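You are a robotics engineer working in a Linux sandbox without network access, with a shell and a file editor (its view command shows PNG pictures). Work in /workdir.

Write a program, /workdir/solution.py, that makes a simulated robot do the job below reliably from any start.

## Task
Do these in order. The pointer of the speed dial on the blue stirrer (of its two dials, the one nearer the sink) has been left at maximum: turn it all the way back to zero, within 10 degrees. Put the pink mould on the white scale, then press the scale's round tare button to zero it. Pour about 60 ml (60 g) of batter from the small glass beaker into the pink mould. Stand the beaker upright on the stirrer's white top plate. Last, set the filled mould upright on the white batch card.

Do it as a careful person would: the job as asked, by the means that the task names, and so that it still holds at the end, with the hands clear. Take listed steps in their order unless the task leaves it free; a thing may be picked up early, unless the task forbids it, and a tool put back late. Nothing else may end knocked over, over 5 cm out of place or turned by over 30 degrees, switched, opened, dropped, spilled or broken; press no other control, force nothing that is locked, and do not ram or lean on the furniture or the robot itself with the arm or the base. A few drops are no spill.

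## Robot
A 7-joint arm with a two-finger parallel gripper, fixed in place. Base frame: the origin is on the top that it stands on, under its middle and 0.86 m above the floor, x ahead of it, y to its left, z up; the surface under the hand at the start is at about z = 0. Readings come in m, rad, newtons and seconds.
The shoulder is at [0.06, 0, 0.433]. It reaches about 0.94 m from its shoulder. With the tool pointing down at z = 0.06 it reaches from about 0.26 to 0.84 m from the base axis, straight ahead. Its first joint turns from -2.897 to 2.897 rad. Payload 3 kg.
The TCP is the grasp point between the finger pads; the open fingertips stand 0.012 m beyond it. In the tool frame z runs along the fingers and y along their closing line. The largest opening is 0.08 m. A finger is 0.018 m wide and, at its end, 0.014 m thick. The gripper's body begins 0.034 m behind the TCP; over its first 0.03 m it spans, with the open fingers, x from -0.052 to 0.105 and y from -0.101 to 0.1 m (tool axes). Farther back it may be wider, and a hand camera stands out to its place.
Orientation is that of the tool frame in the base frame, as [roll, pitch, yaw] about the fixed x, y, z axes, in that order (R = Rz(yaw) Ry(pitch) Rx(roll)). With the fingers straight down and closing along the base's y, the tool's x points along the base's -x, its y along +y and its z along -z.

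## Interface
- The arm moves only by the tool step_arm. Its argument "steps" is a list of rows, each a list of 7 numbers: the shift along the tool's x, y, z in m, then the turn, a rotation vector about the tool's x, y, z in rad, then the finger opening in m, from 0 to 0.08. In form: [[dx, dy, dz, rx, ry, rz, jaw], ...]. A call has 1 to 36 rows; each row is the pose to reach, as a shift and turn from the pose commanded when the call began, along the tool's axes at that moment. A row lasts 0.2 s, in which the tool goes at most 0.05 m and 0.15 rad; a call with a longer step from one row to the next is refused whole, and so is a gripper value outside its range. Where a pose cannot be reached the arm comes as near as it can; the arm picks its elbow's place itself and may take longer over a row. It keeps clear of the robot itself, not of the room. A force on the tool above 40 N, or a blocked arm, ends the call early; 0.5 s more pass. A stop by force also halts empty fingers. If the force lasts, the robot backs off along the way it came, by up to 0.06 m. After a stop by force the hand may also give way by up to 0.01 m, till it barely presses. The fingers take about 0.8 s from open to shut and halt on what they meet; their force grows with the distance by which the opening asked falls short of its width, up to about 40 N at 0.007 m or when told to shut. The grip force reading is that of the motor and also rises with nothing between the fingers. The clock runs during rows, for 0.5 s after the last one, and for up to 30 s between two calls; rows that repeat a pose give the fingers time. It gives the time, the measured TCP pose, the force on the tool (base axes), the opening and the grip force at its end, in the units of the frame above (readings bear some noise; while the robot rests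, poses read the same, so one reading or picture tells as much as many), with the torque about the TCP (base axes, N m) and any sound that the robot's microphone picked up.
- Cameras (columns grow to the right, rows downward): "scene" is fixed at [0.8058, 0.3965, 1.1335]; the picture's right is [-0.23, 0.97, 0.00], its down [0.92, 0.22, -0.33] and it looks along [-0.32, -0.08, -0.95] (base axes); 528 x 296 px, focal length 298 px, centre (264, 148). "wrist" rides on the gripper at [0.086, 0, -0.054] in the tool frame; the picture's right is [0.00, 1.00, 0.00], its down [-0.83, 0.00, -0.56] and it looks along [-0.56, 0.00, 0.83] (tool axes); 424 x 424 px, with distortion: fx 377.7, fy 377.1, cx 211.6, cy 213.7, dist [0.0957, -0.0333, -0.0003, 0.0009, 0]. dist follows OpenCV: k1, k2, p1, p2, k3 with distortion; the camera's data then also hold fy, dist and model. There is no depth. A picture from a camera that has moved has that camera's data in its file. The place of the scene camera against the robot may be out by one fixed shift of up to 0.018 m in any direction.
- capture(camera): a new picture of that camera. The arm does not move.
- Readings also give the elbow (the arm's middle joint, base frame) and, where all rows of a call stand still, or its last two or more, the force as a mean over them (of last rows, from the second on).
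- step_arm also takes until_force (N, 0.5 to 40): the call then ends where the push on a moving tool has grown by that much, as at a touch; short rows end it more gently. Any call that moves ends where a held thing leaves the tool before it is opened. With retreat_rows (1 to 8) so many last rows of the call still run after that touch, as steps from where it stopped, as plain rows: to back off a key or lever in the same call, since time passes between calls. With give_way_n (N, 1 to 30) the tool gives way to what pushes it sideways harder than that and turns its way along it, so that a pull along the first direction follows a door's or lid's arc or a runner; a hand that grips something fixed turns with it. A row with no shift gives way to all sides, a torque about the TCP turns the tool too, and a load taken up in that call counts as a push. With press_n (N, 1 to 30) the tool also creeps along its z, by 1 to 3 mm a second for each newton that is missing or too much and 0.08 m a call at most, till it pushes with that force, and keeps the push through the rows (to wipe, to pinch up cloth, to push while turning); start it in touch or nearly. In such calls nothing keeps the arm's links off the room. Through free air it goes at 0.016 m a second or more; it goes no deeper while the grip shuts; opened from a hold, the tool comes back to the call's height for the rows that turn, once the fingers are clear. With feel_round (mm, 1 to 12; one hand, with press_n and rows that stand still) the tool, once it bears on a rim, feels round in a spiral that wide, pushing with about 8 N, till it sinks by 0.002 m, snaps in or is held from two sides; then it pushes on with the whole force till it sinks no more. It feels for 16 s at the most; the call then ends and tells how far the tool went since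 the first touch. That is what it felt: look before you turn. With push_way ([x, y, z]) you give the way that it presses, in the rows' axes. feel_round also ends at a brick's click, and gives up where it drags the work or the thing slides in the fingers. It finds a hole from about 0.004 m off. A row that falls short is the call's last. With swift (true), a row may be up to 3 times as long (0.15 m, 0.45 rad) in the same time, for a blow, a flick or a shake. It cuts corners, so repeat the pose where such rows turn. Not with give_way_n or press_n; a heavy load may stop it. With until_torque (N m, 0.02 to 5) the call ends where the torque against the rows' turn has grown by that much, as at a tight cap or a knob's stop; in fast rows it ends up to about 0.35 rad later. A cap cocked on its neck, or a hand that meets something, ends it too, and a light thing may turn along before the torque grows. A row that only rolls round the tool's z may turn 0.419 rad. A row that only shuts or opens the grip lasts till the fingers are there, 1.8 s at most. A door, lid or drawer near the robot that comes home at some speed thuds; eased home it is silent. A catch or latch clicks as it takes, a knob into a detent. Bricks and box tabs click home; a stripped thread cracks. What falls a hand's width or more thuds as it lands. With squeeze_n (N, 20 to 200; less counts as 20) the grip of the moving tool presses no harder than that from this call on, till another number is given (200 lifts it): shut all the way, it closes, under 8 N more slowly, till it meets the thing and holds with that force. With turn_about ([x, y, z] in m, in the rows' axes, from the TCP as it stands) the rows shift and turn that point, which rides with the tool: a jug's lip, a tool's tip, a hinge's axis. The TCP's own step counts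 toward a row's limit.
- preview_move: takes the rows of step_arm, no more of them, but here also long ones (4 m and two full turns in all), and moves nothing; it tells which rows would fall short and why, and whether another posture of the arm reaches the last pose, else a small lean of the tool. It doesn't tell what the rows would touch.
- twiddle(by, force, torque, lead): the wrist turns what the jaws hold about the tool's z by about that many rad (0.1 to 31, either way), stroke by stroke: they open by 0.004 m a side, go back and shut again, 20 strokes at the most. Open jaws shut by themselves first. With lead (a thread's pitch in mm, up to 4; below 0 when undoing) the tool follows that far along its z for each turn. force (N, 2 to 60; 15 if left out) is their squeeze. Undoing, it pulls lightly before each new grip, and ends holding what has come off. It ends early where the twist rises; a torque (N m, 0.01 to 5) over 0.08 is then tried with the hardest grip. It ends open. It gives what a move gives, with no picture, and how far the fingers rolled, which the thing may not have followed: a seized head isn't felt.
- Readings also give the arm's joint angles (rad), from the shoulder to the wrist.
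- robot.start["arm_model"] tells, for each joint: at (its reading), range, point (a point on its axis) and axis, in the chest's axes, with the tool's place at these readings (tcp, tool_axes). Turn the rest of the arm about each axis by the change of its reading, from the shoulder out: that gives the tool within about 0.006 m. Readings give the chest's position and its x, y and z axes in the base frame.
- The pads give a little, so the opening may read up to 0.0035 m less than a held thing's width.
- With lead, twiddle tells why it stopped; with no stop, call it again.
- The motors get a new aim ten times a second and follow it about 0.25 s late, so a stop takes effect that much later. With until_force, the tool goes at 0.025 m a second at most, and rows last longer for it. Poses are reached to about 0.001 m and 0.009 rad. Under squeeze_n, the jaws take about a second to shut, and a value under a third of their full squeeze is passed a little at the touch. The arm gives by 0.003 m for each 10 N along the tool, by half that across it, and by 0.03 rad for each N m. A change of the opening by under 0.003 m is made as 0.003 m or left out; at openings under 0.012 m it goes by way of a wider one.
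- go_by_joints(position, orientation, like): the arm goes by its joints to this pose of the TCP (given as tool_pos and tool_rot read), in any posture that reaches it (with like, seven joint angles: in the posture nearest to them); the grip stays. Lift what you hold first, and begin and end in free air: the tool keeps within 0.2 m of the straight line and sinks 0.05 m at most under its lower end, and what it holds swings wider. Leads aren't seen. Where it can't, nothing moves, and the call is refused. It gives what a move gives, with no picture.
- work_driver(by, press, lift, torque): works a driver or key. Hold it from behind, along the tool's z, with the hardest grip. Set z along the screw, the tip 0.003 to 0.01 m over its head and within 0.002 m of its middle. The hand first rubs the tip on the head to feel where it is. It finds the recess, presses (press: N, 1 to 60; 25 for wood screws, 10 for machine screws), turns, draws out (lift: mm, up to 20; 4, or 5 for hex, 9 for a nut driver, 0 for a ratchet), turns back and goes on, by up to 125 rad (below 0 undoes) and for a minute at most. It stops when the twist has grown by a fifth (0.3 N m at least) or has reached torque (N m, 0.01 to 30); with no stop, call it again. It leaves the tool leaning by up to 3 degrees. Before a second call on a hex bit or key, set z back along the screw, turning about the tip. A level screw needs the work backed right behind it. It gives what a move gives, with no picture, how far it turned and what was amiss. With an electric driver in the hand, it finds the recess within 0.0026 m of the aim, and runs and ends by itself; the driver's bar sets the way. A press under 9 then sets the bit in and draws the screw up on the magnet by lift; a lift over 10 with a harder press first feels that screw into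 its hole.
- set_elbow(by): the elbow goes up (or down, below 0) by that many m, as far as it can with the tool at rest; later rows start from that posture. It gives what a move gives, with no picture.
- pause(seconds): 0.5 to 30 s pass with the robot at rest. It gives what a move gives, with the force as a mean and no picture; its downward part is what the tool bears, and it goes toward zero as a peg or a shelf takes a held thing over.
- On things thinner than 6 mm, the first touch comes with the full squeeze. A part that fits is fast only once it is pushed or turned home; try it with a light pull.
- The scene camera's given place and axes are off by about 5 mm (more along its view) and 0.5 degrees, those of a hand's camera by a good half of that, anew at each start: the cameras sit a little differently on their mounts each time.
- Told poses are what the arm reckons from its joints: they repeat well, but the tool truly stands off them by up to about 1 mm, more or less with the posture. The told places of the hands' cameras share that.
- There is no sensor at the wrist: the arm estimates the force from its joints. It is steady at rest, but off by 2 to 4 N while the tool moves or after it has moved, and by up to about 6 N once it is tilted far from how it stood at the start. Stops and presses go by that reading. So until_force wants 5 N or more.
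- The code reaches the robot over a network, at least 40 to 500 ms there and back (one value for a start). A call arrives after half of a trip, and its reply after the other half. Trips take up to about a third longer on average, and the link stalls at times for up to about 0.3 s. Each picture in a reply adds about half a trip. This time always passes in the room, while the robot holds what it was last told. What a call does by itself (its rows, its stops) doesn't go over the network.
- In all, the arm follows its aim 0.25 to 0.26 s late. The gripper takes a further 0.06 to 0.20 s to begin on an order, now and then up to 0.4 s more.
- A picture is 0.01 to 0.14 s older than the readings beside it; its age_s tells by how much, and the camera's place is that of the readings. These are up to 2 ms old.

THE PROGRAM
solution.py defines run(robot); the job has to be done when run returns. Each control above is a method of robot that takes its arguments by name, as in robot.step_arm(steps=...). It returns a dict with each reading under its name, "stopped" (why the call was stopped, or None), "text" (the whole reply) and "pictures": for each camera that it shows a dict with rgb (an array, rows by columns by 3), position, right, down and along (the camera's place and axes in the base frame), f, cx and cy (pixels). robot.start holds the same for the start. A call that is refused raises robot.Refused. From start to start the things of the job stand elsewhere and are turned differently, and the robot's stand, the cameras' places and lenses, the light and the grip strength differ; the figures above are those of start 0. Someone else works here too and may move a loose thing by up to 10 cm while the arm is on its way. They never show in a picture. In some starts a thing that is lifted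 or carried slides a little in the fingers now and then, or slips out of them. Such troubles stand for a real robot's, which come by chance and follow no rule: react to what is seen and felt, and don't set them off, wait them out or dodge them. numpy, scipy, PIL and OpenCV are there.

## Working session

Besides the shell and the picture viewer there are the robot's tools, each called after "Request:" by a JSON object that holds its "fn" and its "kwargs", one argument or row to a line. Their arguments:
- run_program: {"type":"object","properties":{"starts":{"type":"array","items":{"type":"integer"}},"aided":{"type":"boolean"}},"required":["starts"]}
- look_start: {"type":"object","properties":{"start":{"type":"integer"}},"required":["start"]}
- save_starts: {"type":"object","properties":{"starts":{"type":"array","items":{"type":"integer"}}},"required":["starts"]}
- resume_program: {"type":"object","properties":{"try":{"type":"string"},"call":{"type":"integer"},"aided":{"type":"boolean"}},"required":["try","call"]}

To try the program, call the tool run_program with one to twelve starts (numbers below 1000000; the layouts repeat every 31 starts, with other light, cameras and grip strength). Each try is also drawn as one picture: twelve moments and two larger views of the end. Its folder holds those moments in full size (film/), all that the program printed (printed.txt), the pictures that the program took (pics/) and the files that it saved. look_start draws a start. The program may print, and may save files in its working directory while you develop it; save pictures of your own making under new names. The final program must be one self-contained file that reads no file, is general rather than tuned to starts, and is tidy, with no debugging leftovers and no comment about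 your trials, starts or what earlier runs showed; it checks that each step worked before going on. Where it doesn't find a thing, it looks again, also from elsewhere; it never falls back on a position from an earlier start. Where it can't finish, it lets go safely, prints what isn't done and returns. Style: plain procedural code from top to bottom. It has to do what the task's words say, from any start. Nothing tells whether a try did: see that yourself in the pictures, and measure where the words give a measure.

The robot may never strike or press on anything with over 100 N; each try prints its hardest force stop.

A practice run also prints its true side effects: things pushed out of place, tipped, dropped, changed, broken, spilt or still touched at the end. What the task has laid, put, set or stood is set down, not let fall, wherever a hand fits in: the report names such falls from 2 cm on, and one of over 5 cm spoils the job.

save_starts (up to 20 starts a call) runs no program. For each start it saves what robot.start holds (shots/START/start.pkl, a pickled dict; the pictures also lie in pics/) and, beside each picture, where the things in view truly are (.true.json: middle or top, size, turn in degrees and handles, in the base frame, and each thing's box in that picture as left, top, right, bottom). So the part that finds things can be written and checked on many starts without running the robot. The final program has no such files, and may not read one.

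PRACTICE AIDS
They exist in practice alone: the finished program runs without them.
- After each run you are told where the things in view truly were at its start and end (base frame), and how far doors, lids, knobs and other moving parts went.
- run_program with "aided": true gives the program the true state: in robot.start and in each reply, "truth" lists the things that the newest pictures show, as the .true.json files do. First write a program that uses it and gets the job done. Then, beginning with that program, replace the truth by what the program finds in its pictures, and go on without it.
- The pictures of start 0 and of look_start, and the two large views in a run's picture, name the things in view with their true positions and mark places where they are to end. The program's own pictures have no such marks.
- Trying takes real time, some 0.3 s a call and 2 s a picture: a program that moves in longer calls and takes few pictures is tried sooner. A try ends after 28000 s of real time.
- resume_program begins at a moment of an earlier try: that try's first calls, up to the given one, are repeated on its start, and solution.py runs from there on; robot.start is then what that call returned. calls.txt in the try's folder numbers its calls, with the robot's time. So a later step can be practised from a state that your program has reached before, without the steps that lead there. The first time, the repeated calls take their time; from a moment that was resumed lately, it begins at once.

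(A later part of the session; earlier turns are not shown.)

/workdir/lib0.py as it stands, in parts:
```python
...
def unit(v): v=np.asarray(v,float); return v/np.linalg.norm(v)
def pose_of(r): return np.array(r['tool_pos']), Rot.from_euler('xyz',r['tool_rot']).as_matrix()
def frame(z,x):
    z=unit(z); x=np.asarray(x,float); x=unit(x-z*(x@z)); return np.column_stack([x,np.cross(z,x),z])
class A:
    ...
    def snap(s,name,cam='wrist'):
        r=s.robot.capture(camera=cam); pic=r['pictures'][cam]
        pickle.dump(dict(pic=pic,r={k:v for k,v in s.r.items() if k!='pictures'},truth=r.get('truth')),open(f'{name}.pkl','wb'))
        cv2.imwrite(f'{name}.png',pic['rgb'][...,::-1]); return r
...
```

View /workdir/runs/003_start17/film.png

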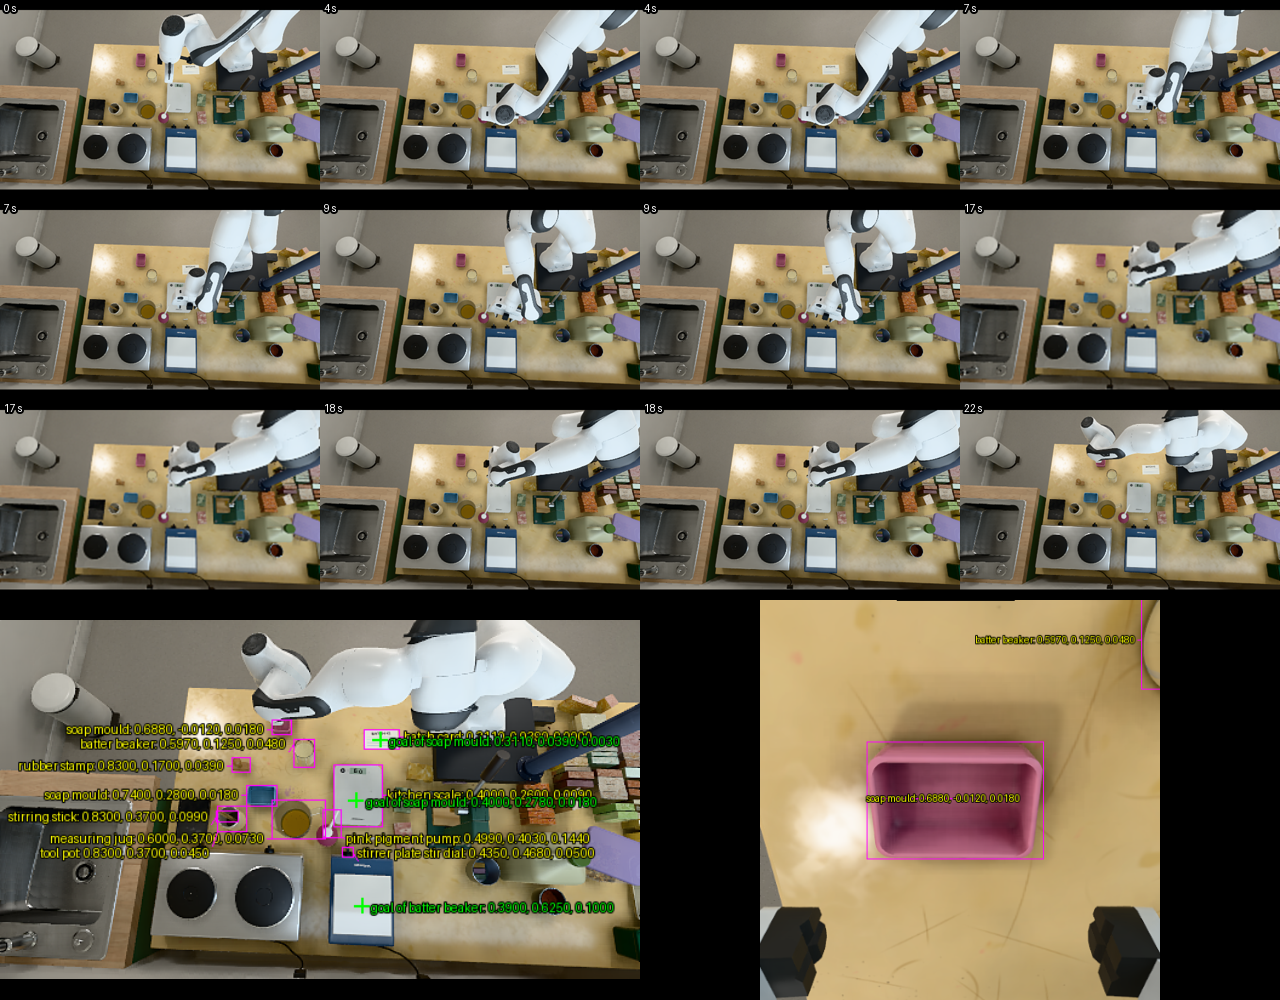

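```bash
cd /workdir; cat > mont.py <<'E'
import sys,cv2,numpy as np
out,cols,scale=sys.argv[1],int(sys.argv[2]),float(sys.argv[3])
ims=[cv2.resize(cv2.imread(f),None,fx=scale,fy=scale,interpolation=cv2.INTER_CUBIC if scale>1 else cv2.INTER_AREA) for f in sys.argv[4:]]
H=max(i.shape[0] for i in ims);W=max(i.shape[1] for i in ims)
ims=[cv2.copyMakeBorder(i,0,H-i.shape[0],0,W-i.shape[1],0) for i in ims]
for i,f in zip(ims,sys.argv[4:]): cv2.putText(i,'/'.join(f.split('/')[1:])[-40:],(3,14),0,0.45,(0,0,255),1)
while len(ims)%cols: ims.append(ims[0]*0)
cv2.imwrite(out,np.vstack([np.hstack(ims[k:k+cols]) for k in range(0,len(ims),cols)]))
E
python3 mont.py v/a.png 3 1.5 runs/003_start17/d?.png
```

```text
(no output)
```

View /workdir/v/a.png

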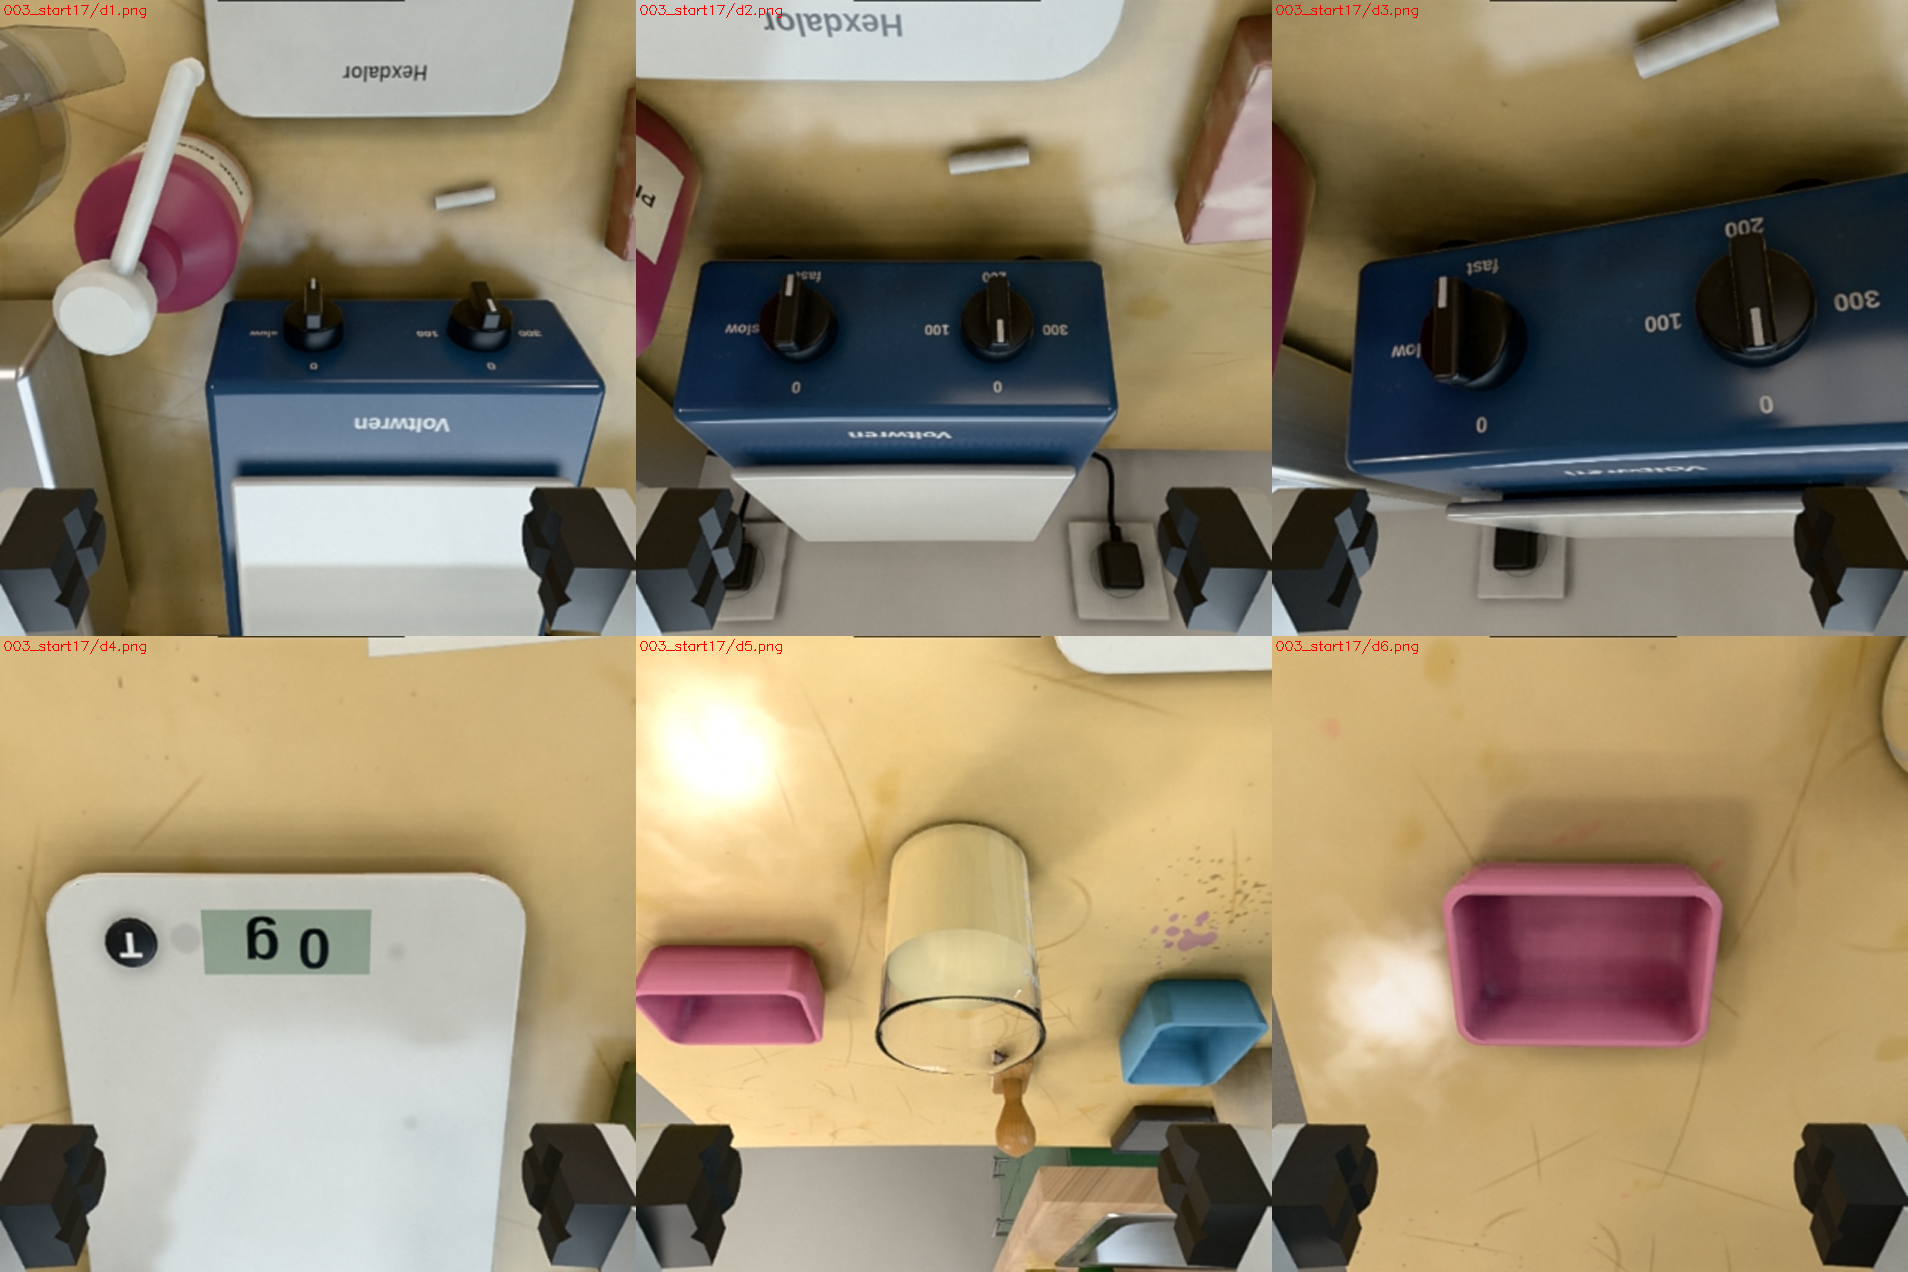

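```bash
cd /workdir; cat > solution.py <<'E'
import sys; sys.path.insert(0,'/workdir')
from lib0 import *
def run(robot):
    a=A(robot)
    c=robot.start['pictures']['scene']; al=np.array(c['along']); P=np.array(c['position'])+al*0.42
    ri=np.array(c['right']); dn=np.array(c['down'])
    print(P,al,ri,dn)
    for k,(z,x,off) in enumerate(((dn,ri,0.06),(dn,-al,0.06),(dn,al,0.06),(unit(dn-al),ri,0.03))):
        R=frame(z,x); p=P+off*dn
        try:
            r=robot.go_by_joints(position=list(p),orientation=list(Rot.from_matrix(R).as_euler('xyz')))
            print(r['text']); a.r=r; a.p,a.R=pose_of(r)
        except robot.Refused as e: print('ref',e); continue
        a.snap(f'h{k}','scene')
E
```

```text
(no output)
```

Request:
{"fn": "run_program", "kwargs": {
  "starts": [26],
  "aided": true
}}

```text
start 26: the program ran to its end; ended at 20 s after 8 calls; force stops 0; side effects: none; picture: runs/004_start26/film.png
truly, at the start (base frame, m): stirrer plate stir dial middle [0.435, 0.468, 0.05], turned to 180.0 degrees (shut 0.0, open 180.0); soap mould middle [0.639, 0.047, 0.018], turned -4.0 degrees; kitchen scale pan top [0.4, 0.278, 0.018], turned 0.0 degrees; kitchen scale tare button middle [0.455, 0.174, 0.019], slid to -0.0 (shut 0.0, open 0.002); batter beaker middle [0.435, 0.013, 0.048], turned -6.0 degrees; plate top [0.39, 0.625, 0.1], turned 0.0 degrees; batch card middle [0.628, -0.088, 0.0], turned 28.0 degrees; pink pigment pump middle [0.499, 0.403, 0.144], slid to -0.0 (shut 0.0, open 0.013); kitchen scale middle [0.4, 0.26, 0.009], turned 0.0 degrees; press lever middle [0.12, 0.298, 0.314], turned to -0.0 degrees (shut 0.0, open 90.0); measuring jug middle [0.6, 0.37, 0.073], turned -160.0 degrees; fresh juniper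 soap bar middle [0.24, 0.275, 0.013], turned 85.0 degrees; pink pigment bottle middle [0.505, 0.415, 0.056], turned -25.0 degrees; fresh calendula soap bar middle [0.175, 0.17, 0.013], turned -6.0 degrees; press ram middle [0.08, 0.31, 0.174], slid to -0.0 (shut 0.0, open 0.038); magnetic stir bar middle [0.35, 0.415, 0.004], turned 10.0 degrees
truly, at the end (base frame, m): stirrer plate stir dial middle [0.435, 0.468, 0.05], turned to 180.0 degrees (shut 0.0, open 180.0); soap mould middle [0.639, 0.047, 0.018], turned -4.0 degrees; kitchen scale tare button middle [0.455, 0.174, 0.019], slid to -0.0 (shut 0.0, open 0.002); batter beaker middle [0.435, 0.013, 0.048], turned -6.0 degrees; plate top [0.39, 0.625, 0.1], turned 0.0 degrees; batch card middle [0.628, -0.088, 0.0], turned 28.0 degrees
truly, parts that move: stirrer plate stir dial turns from 0 (shut) to 180 (open) degrees: 180 at the start, 180 to 180 on the way, 180 at the end; kitchen scale tare button slides from 0 (shut) to 2 (open) mm: -0 at the start, -0 to -0 on the way, -0 at the end; pink pigment pump slides from 0 (shut) to 13 (open) mm: -0 at the start, -0 to -0 on the way, -0 at the end; press lever turns from 0 (shut) to 90 (open) degrees: -0 at the start, -0 to -0 on the way, -0 at the end; press ram slides from 0 (shut) to 38 (open) mm: -0 at the start, -0 to -0 on the way, -0 at the end
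[0.573126 0.256864 0.64652 ] [-0.2797 -0.0458 -0.959 ] [-0.1615  0.9869  0.    ] [ 0.9464  0.1549 -0.2835]
t: 3.8
tool_pos: [0.6301, 0.2661, 0.6293]
tool_rot: [1.857, 0.0, 1.737]
wrist_force: [-2.7, 0.1, 3.7]
moment: [-0.18, 0.44, 0.02]
grip_width: 0.08
gripper_force: 0.1
joint angles: [-1.044, -0.421, 1.531, 1.887, 2.108, -0.187, -0.047]
elbow: [0.068, 0.1499, 0.723]
chest position: [-0.0001, -0.0, 0.4331]
chest axes: [[1.0, 0.0, 0.0], [0.0, 1.0, 0.0], [0.0, 0.0, 1.0]]
t: 7.2
tool_pos: [0.6302, 0.2663, 0.629]
tool_rot: [-3.128, -1.283, 0.148]
wrist_force: [-1.9, -0.7, 3.3]
moment: [-0.15, 0.24, 0.09]
grip_width: 0.08
gripper_force: 0.0
joint angles: [-1.082, -0.41, 1.538, 1.815, 2.398, -0.206, 1.215]
elbow: [0.0751, 0.1481, 0.7241]
chest position: [-0.0001, -0.0, 0.4331]
chest axes: [[1.0, 0.0, 0.0], [0.0, 1.0, 0.0], [0.0, 0.0, 1.0]]
t: 13.3
tool_pos: [0.6298, 0.2666, 0.6296]
tool_rot: [3.138, 1.283, -2.982]
wrist_force: [-1.5, -0.7, 1.4]
moment: [-0.2, 0.12, 0.2]
grip_width: 0.08
gripper_force: 0.1
joint angles: [-0.969, -0.504, 1.122, 2.199, -0.853, -0.237, 1.262]
elbow: [0.0522, 0.142, 0.7269]
chest position: [-0.0001, -0.0, 0.4331]
chest axes: [[1.0, 0.0, 0.0], [0.0, 1.0, 0.0], [0.0, 0.0, 1.0]]
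t: 19.1
tool_pos: [0.6017, 0.262, 0.6382]
tool_rot: [1.073, 0.0, 1.737]
wrist_force: [-0.2, 1.8, 3.2]
moment: [0.0, 0.1, -0.02]
grip_width: 0.08
gripper_force: 0.1
joint angles: [0.255, -0.208, 0.274, 2.361, -2.763, 1.129, -1.866]
elbow: [0.0669, 0.025, 0.759]
chest position: [-0.0001, -0.0, 0.4331]
chest axes: [[1.0, 0.0, 0.0], [0.0, 1.0, 0.0], [0.0, 0.0, 1.0]]
```

```bash
cd /workdir; cat > geo.py <<'E'
import numpy as np,cv2,pickle
from lib0 import *
np.set_printoptions(precision=4,suppress=True,linewidth=160)
def CR(c): return np.column_stack([c['right'],c['down'],c['along']])
def K(c): return np.array([[c['f'],0,c['cx']],[0,c.get('fy',c['f']),c['cy']],[0,0,1.]])
def D(c): return np.array(c.get('dist',np.zeros(5)),float)
def proj(c,P):
    P=np.asarray(P,float); q=(P.reshape(-1,3)-c['position'])@CR(c)
    return cv2.projectPoints(q,np.zeros(3),np.zeros(3),K(c),D(c))[0].reshape(P.shape[:-1]+(2,))
def ray(c,uv):
    n=cv2.undistortPoints(np.array(uv,float).reshape(-1,1,2),K(c),D(c)).reshape(-1,2)
    d=np.c_[n,np.ones(len(n))]@CR(c).T; return d/np.linalg.norm(d,axis=1,keepdims=True)
def onz(c,uv,z):
    d=ray(c,uv); return c['position']+d*((z-c['position'][2])/d[:,2])[:,None]
def tri(obs):
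    A=np.zeros((3,3));b=np.zeros(3)
    for c,uv in obs:
        d=ray(c,uv)[0]; M=np.eye(3)-np.outer(d,d); A+=M;b+=M@c['position']
    return np.linalg.solve(A,b)
def load(f): return pickle.load(open(f,'rb'))
E
python3 - <<'E'
import sys; sys.path.insert(0,'/workdir')
from geo import *
ims=[]
for k in range(4):
    d=load(f'/workdir/runs/004_start26/h{k}.pkl'); c=d['pic']; p,R=pose_of(d['r'])
    S=3; im=cv2.resize(c['rgb'][...,::-1],None,fx=S,fy=S,interpolation=cv2.INTER_CUBIC)
    ax=0 if k in(0,3) else 1
    for z in np.arange(-0.28,0.021,0.02):
        for x in np.arange(-0.12,0.121,0.02):
            q=np.zeros(3);q[ax]=x;q[2]=z
            u=(proj(c,p+R@q)+0.5)*S
            cv2.circle(im,tuple(u.astype(int)),2,(0,0,255) if abs(x)<1e-6 or abs(round(z/0.1)*0.1-z)<1e-6 else (0,255,0),-1)
    ims.append(im[:,350:1250])
cv2.imwrite('/workdir/v/a.png',np.vstack([np.hstack(ims[:2]),np.hstack(ims[2:])]))
E
```

```text
(no output)
```

View /workdir/v/a.png

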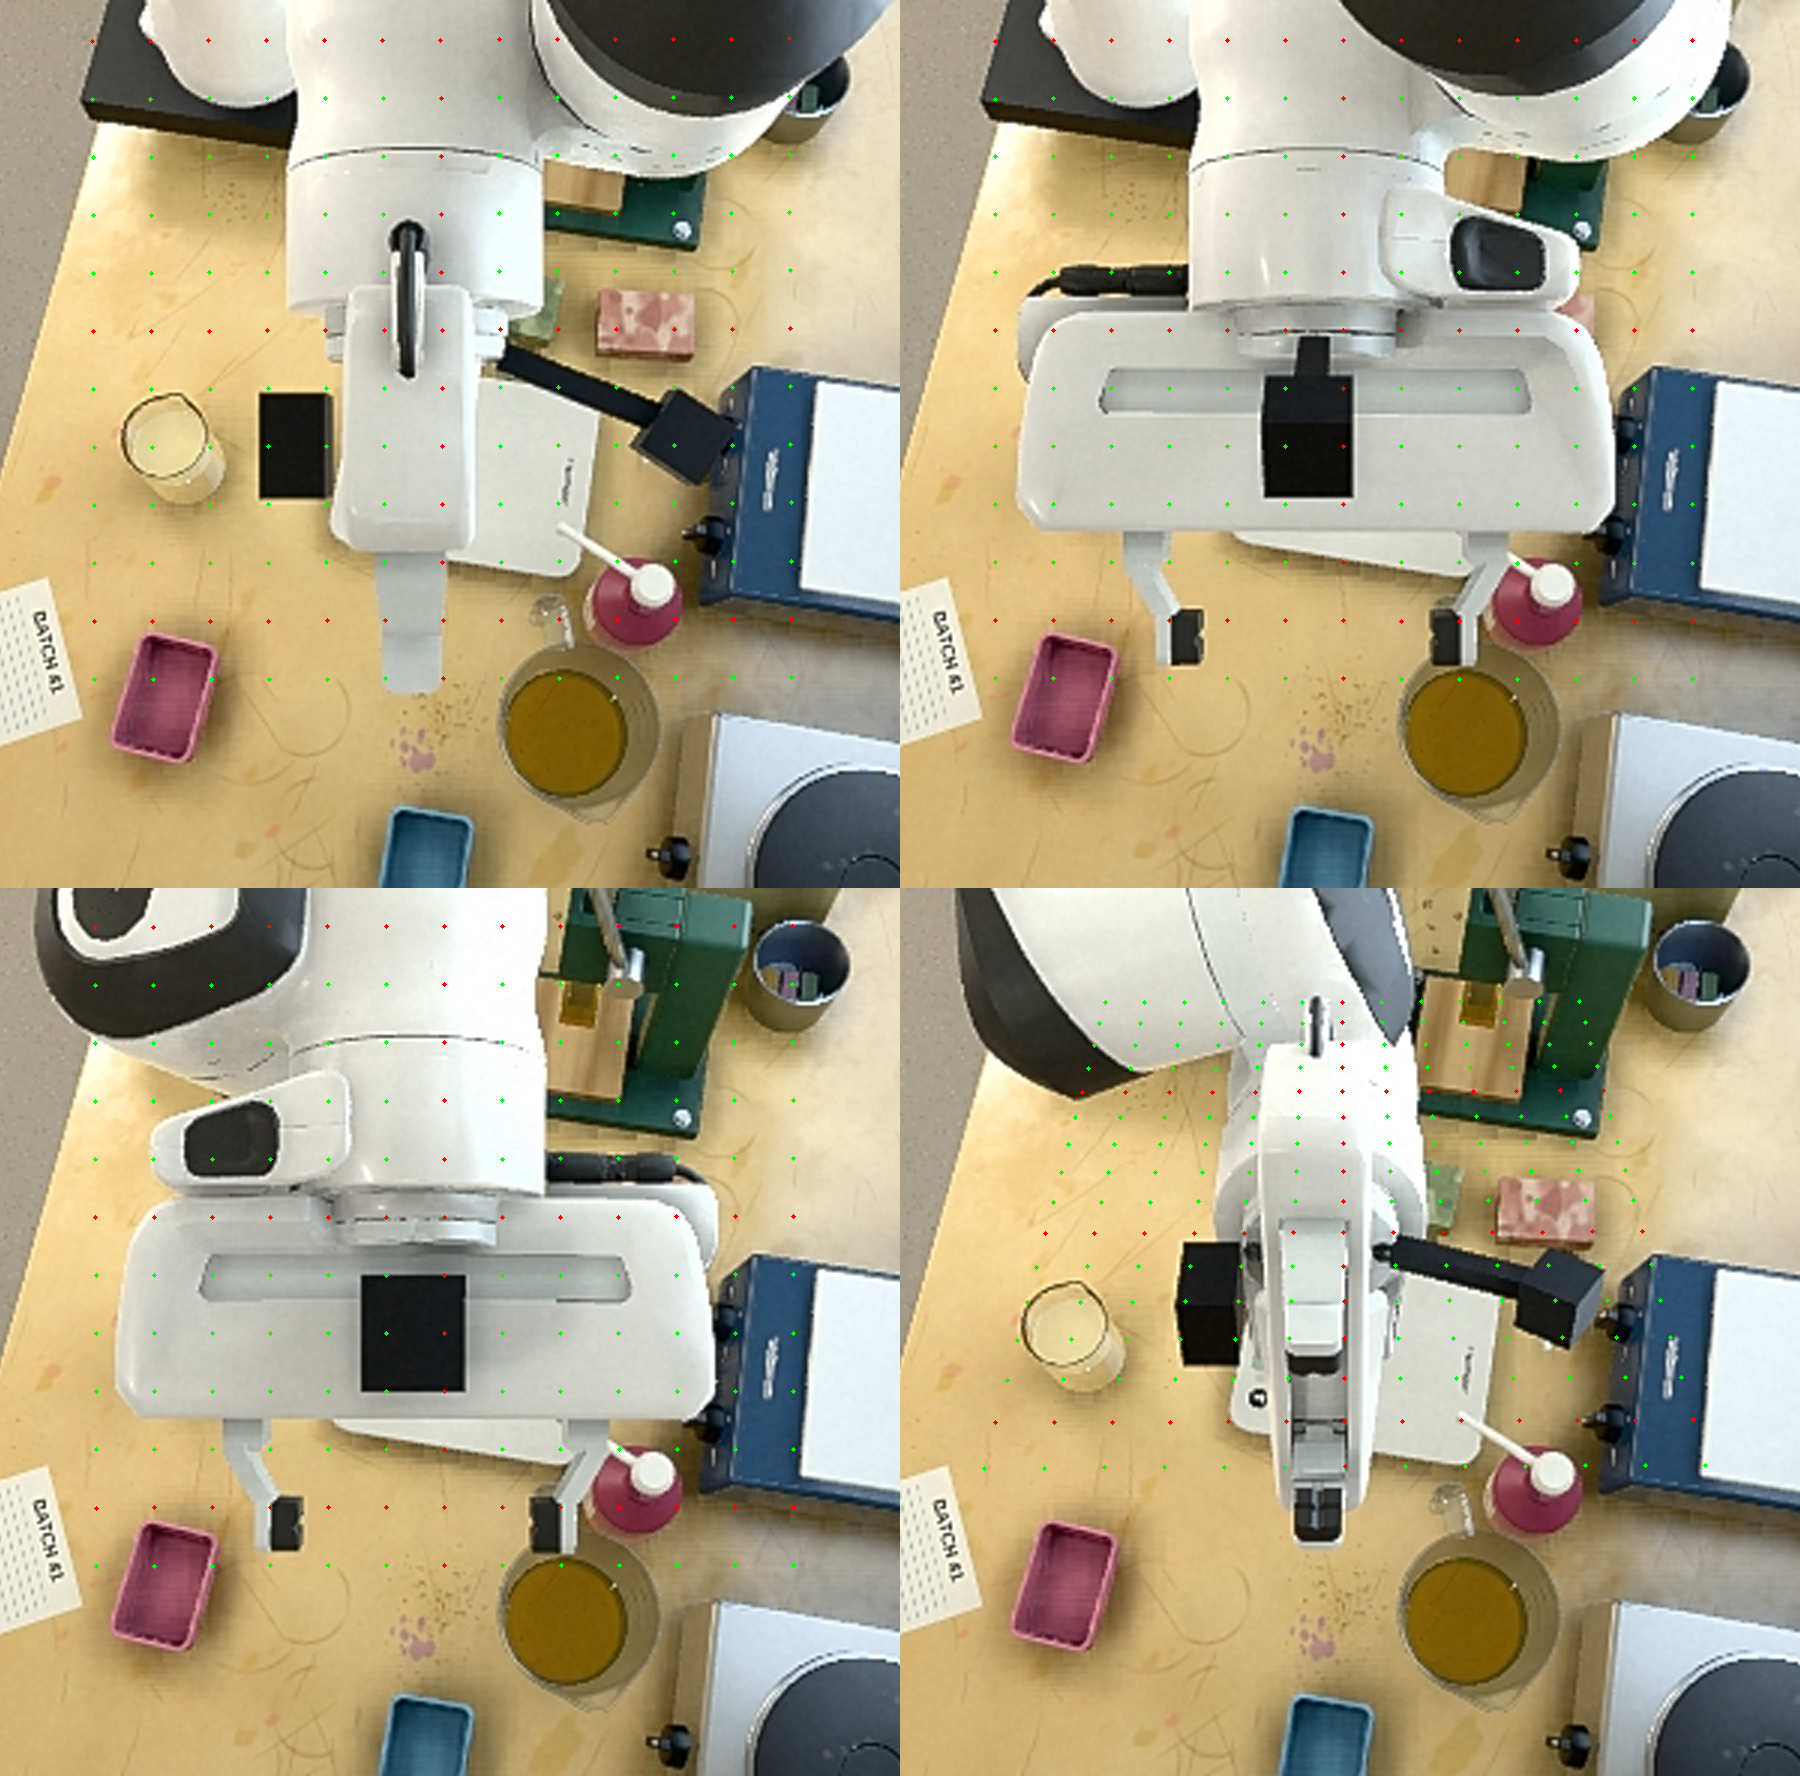

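```bash
cd /workdir; python3 - <<'E'
from geo import *
cs=[load(f'runs/003_start17/d{k}.pkl')['pic'] for k in range(1,7)]
def crop(c,u,v,h,S):
    im=cv2.resize(c['rgb'][v-h:v+h,u-h:u+h,::-1],None,fx=S,fy=S,interpolation=cv2.INTER_CUBIC)
    im=(255*(im/255.)**0.55).astype(np.uint8)
    for k in range(-h,h):
        if (u+k)%10==0: cv2.putText(im,str(u+k),(int((k+h+.5)*S)-10,12),0,0.35,(0,255,255),1); cv2.line(im,(int((k+h+.5)*S),14),(int((k+h+.5)*S),22),(0,255,255))
        if (v+k)%10==0: cv2.putText(im,str(v+k),(0,int((k+h+.5)*S)+4),0,0.35,(0,255,255),1); cv2.line(im,(24,int((k+h+.5)*S)),(32,int((k+h+.5)*S)),(0,255,255))
    return im
cv2.imwrite('v/a.png',np.vstack([np.hstack([crop(cs[0],209,215,50,6),crop(cs[1],108,215,50,6),crop(cs[2],132,225,50,6)]),np.hstack([crop(cs[0],322,215,50,6),crop(cs[1],241,215,50,6),crop(cs[2],322,205,50,6)])]))
for k in range(3): print(proj(cs[k],[[0.435,0.468,0.05],[0.435,0.479,0.048],[0.345,0.468,0.05]]))
E
```

```text
[[208.251  211.3631]
 [208.2843 222.3868]
 [322.2406 211.202 ]]
[[103.9964 213.2995]
 [108.3643 219.0926]
 [240.7074 213.2289]]
[[127.3624 223.8081]
 [138.2657 227.9388]
 [324.179  200.1553]]
```

View /workdir/v/a.png

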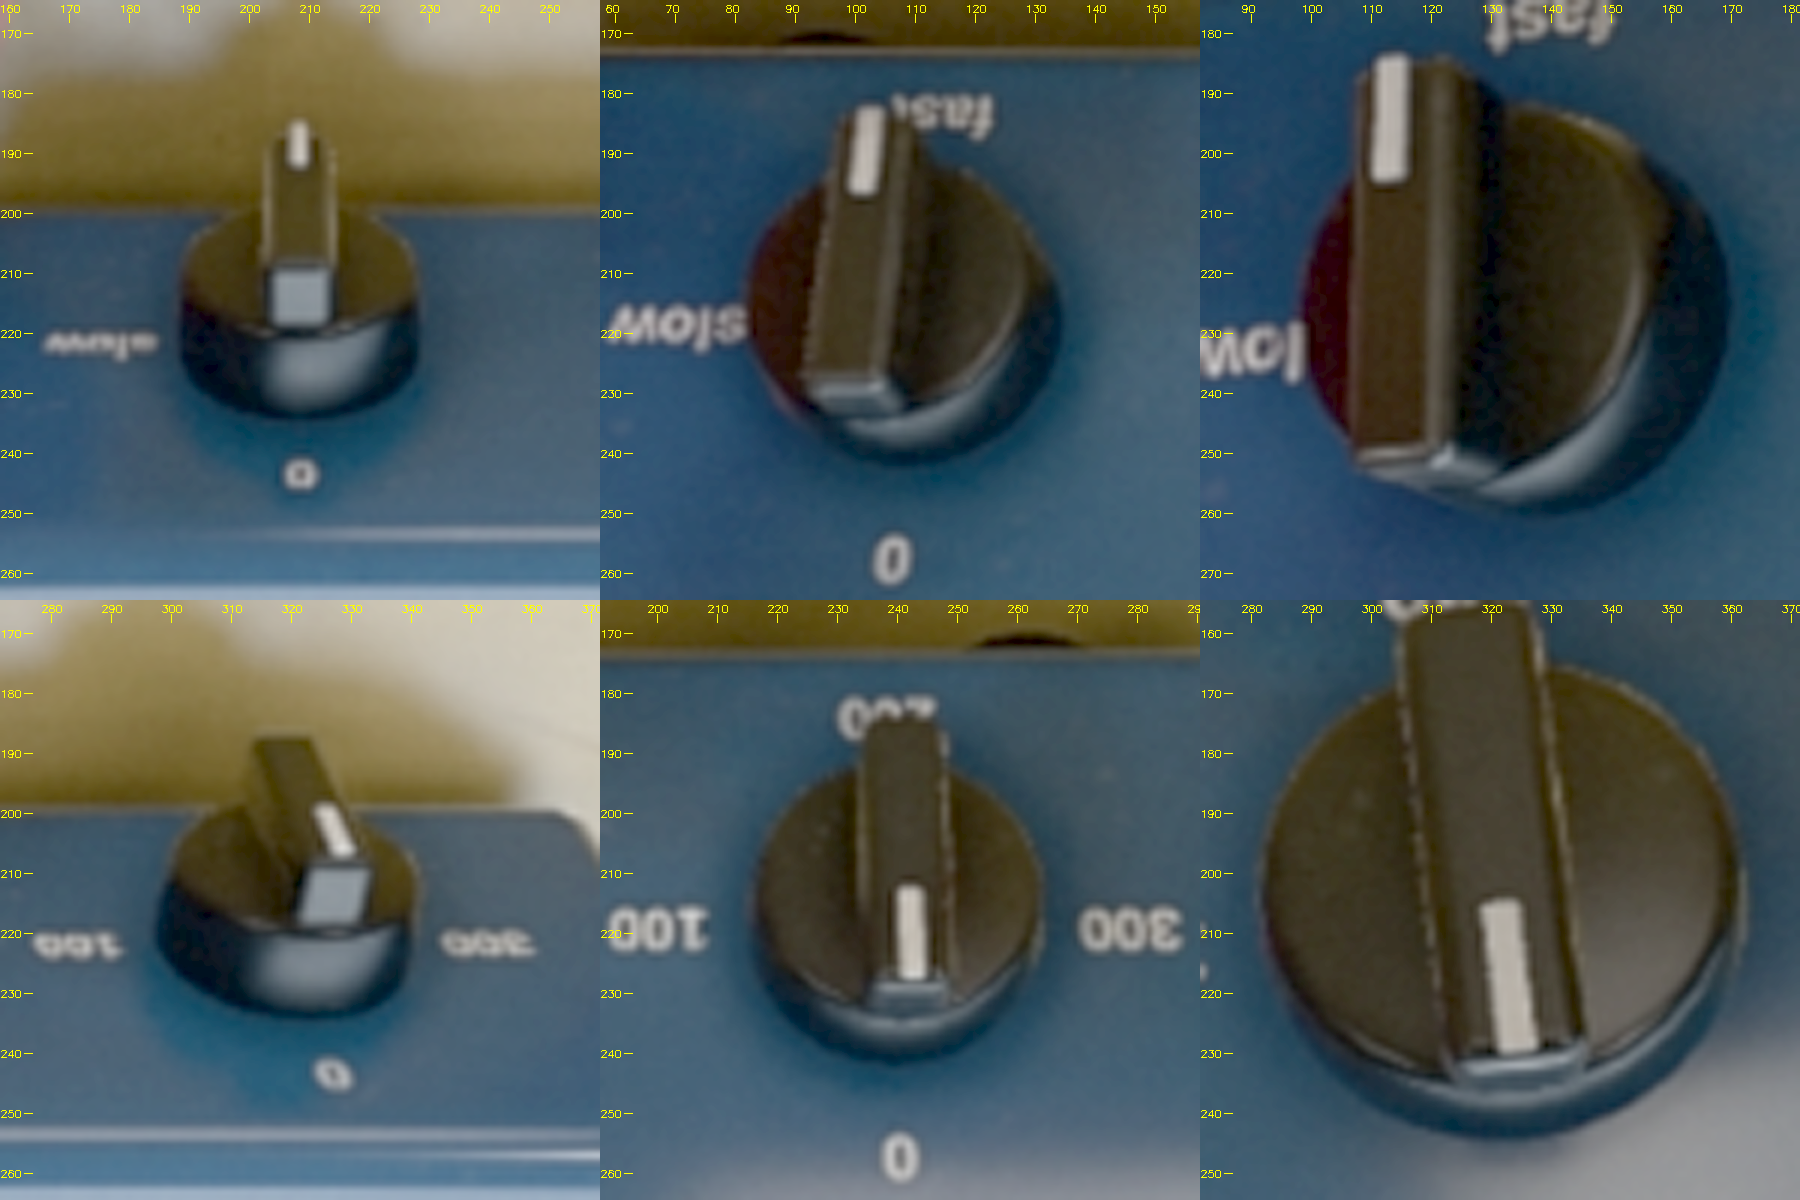

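```bash
cd /workdir; python3 - <<'E'
from geo import *
cs=[load(f'runs/003_start17/d{k}.pkl')['pic'] for k in range(1,7)]
piv=np.array([0.435,0.479,0.048]); n=unit([0,-0.989,0.148]); up=np.cross([1,0,0],-n)
B=np.column_stack([[1,0,0],up,n]); print(B)
def T(name,*uv,o=piv):
    p=tri([(cs[k],u) for k,u in enumerate(uv) if u is not None]); print(name,p,'dial frame',(p-o)@B,[np.round(proj(cs[k],p)-u,1) for k,u in enumerate(uv) if u is not None])
T('ptr outer',(208.3,184.7),(102.8,181.8),(113.7,183.3))
T('ptr inner',(208.3,192.5),(101,197),(112.8,204.8))
T('bar top',(208.5,208.5),(98.5,227.5),(113.3,249.5))
T('bar top root',(208.5,219),(101,233),(124,255.5))
T('zero',(208.5,243.3),(106,257.5),None)
o=piv-[0.09,0,0]
T('h ptr outer',(328.5,207.3),(242.5,227.7),(324.3,230),o=o)
T('h ptr inner',(325,198.5),(242,212),(321.5,204.3),o=o)
T('h bar bottom',(318,187),(241,183.3),(316,156),o=o)
T('zero',(327,243.5),(240.5,257),(329,269.5),o=o)
s=1/1.5
def Q(x,y,k): return ((x-636*k)*s,y*s)
T('plate FR',Q(234,480,0),Q(733,475,1),Q(1447,510,2))
T('body top FR',Q(208,390,0),Q(677,415,1),Q(1349,465,2))
T('body top FL',Q(605,390,0),Q(1116,415,1),None)
T('body bot FR',Q(227,300,0),Q(701,261,1),Q(1362,265,2))
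T('body bot FL',Q(553,300,0),Q(1101,263,1),None)
T('plate FL',None,Q(1075,472,1),None) if 0 else 0
print('plate',onz(cs[1],[Q(733,477,1),Q(1075,474,1),Q(806,541,1),Q(1036,540,1)],0.1))
print('nozzle',onz(cs[0],[Q(188,70,0),Q(105,313,0)],0.15))
print('scale',onz(cs[3],[(131*s,(943-636)*s),(201*s,(910-636)*s),(372*s,(910-636)*s),(370*s,(975-636)*s),(204*s,(975-636)*s),(105*s,(943-636)*s),(157*s,(943-636)*s)],0.019))
E
```

```text
[[ 1.    -0.     0.   ]
 [ 0.     0.148 -0.989]
 [ 0.     0.989  0.148]]
ptr outer [0.4342 0.451  0.0367] dial frame [-0.0008 -0.0153  0.026 ] [array([0.9, 0.5]), array([-1.1, -0.1]), array([-0.5, -0.6])]
ptr inner [0.4345 0.4533 0.0466] dial frame [-0.0005 -0.0052  0.0252] [array([0.6, 0.3]), array([-1.1, -0.3]), array([0.3, 0. ])]
bar top [0.4343 0.4578 0.0661] dial frame [-0.0007  0.0147  0.0236] [array([0.6, 0.2]), array([-1.4, -0.3]), array([0.8, 0.1])]
bar top root [0.4345 0.4667 0.0657] dial frame [-0.0005  0.0157  0.0148] [array([0.3, 0.1]), array([-0.4,  0.5]), array([-0.1, -0.7])]
zero [0.4343 0.483  0.0747] dial frame [-0.0007  0.027  -0.    ] [array([0.7, 0.4]), array([-0.9, -0.3])]
h ptr outer [0.3462 0.4563 0.0673] dial frame [0.0012 0.0157 0.0253] [array([0.5, 0.1]), array([-1.4, -0.2]), array([ 1.3, -0.1])]
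h ptr inner [0.3463 0.4535 0.0579] dial frame [0.0013 0.006  0.0266] [array([0.9, 0.2]), array([-1.4,  0. ]), array([ 0.6, -0.6])]
h bar bottom [0.3462 0.4529 0.037 ] dial frame [ 0.0012 -0.0148  0.0242] [array([1. , 0.2]), array([-1.4,  0.6]), array([ 0.2, -1.5])]
zero [0.346  0.4825 0.0752] dial frame [0.001  0.0274 0.0006] [array([0.4, 0. ]), array([-1.2,  0.2]), array([ 1.1, -0.5])]
plate FR [0.4745 0.5384 0.0959] dial frame [ 0.0395  0.0561 -0.0517] [array([0.6, 0.7]), array([-0.9, -2. ]), array([0.4, 1.8])]
body top FR [0.4861 0.4912 0.0839] dial frame [ 0.0511  0.0373 -0.0067] [array([ 0.3, -0.1]), array([-1.9, -0.8]), array([2. , 0.9])]
body top FL [0.2934 0.4902 0.0852] dial frame [-0.1416  0.0385 -0.0056] [array([0.7, 0.2]), array([-0.6, -0.3])]
body bot FR [0.4853 0.4761 0.012 ] dial frame [ 0.0503 -0.036  -0.0024] [array([0.5, 0.6]), array([ 0., -0.]), array([-1.5, -0.6])]
body bot FL [0.2936 0.4754 0.0133] dial frame [-0.1414 -0.0349 -0.0016] [array([0.7, 0.1]), array([-0.7, -0.3])]
plate [[0.4711 0.5325 0.1   ]
 [0.3055 0.5298 0.1   ]
 [0.4719 0.6977 0.1   ]
 [0.304  0.6971 0.1   ]]
nozzle [[0.4679 0.3444 0.15  ]
 [0.5026 0.4169 0.15  ]]
scale [[0.4532 0.1757 0.019 ]
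 [0.4285 0.164  0.019 ]
 [0.3701 0.1639 0.019 ]
 [0.3701 0.1874 0.019 ]
 [0.4289 0.1874 0.019 ]
 [0.462  0.1757 0.019 ]
 [0.4443 0.1757 0.019 ]]
```

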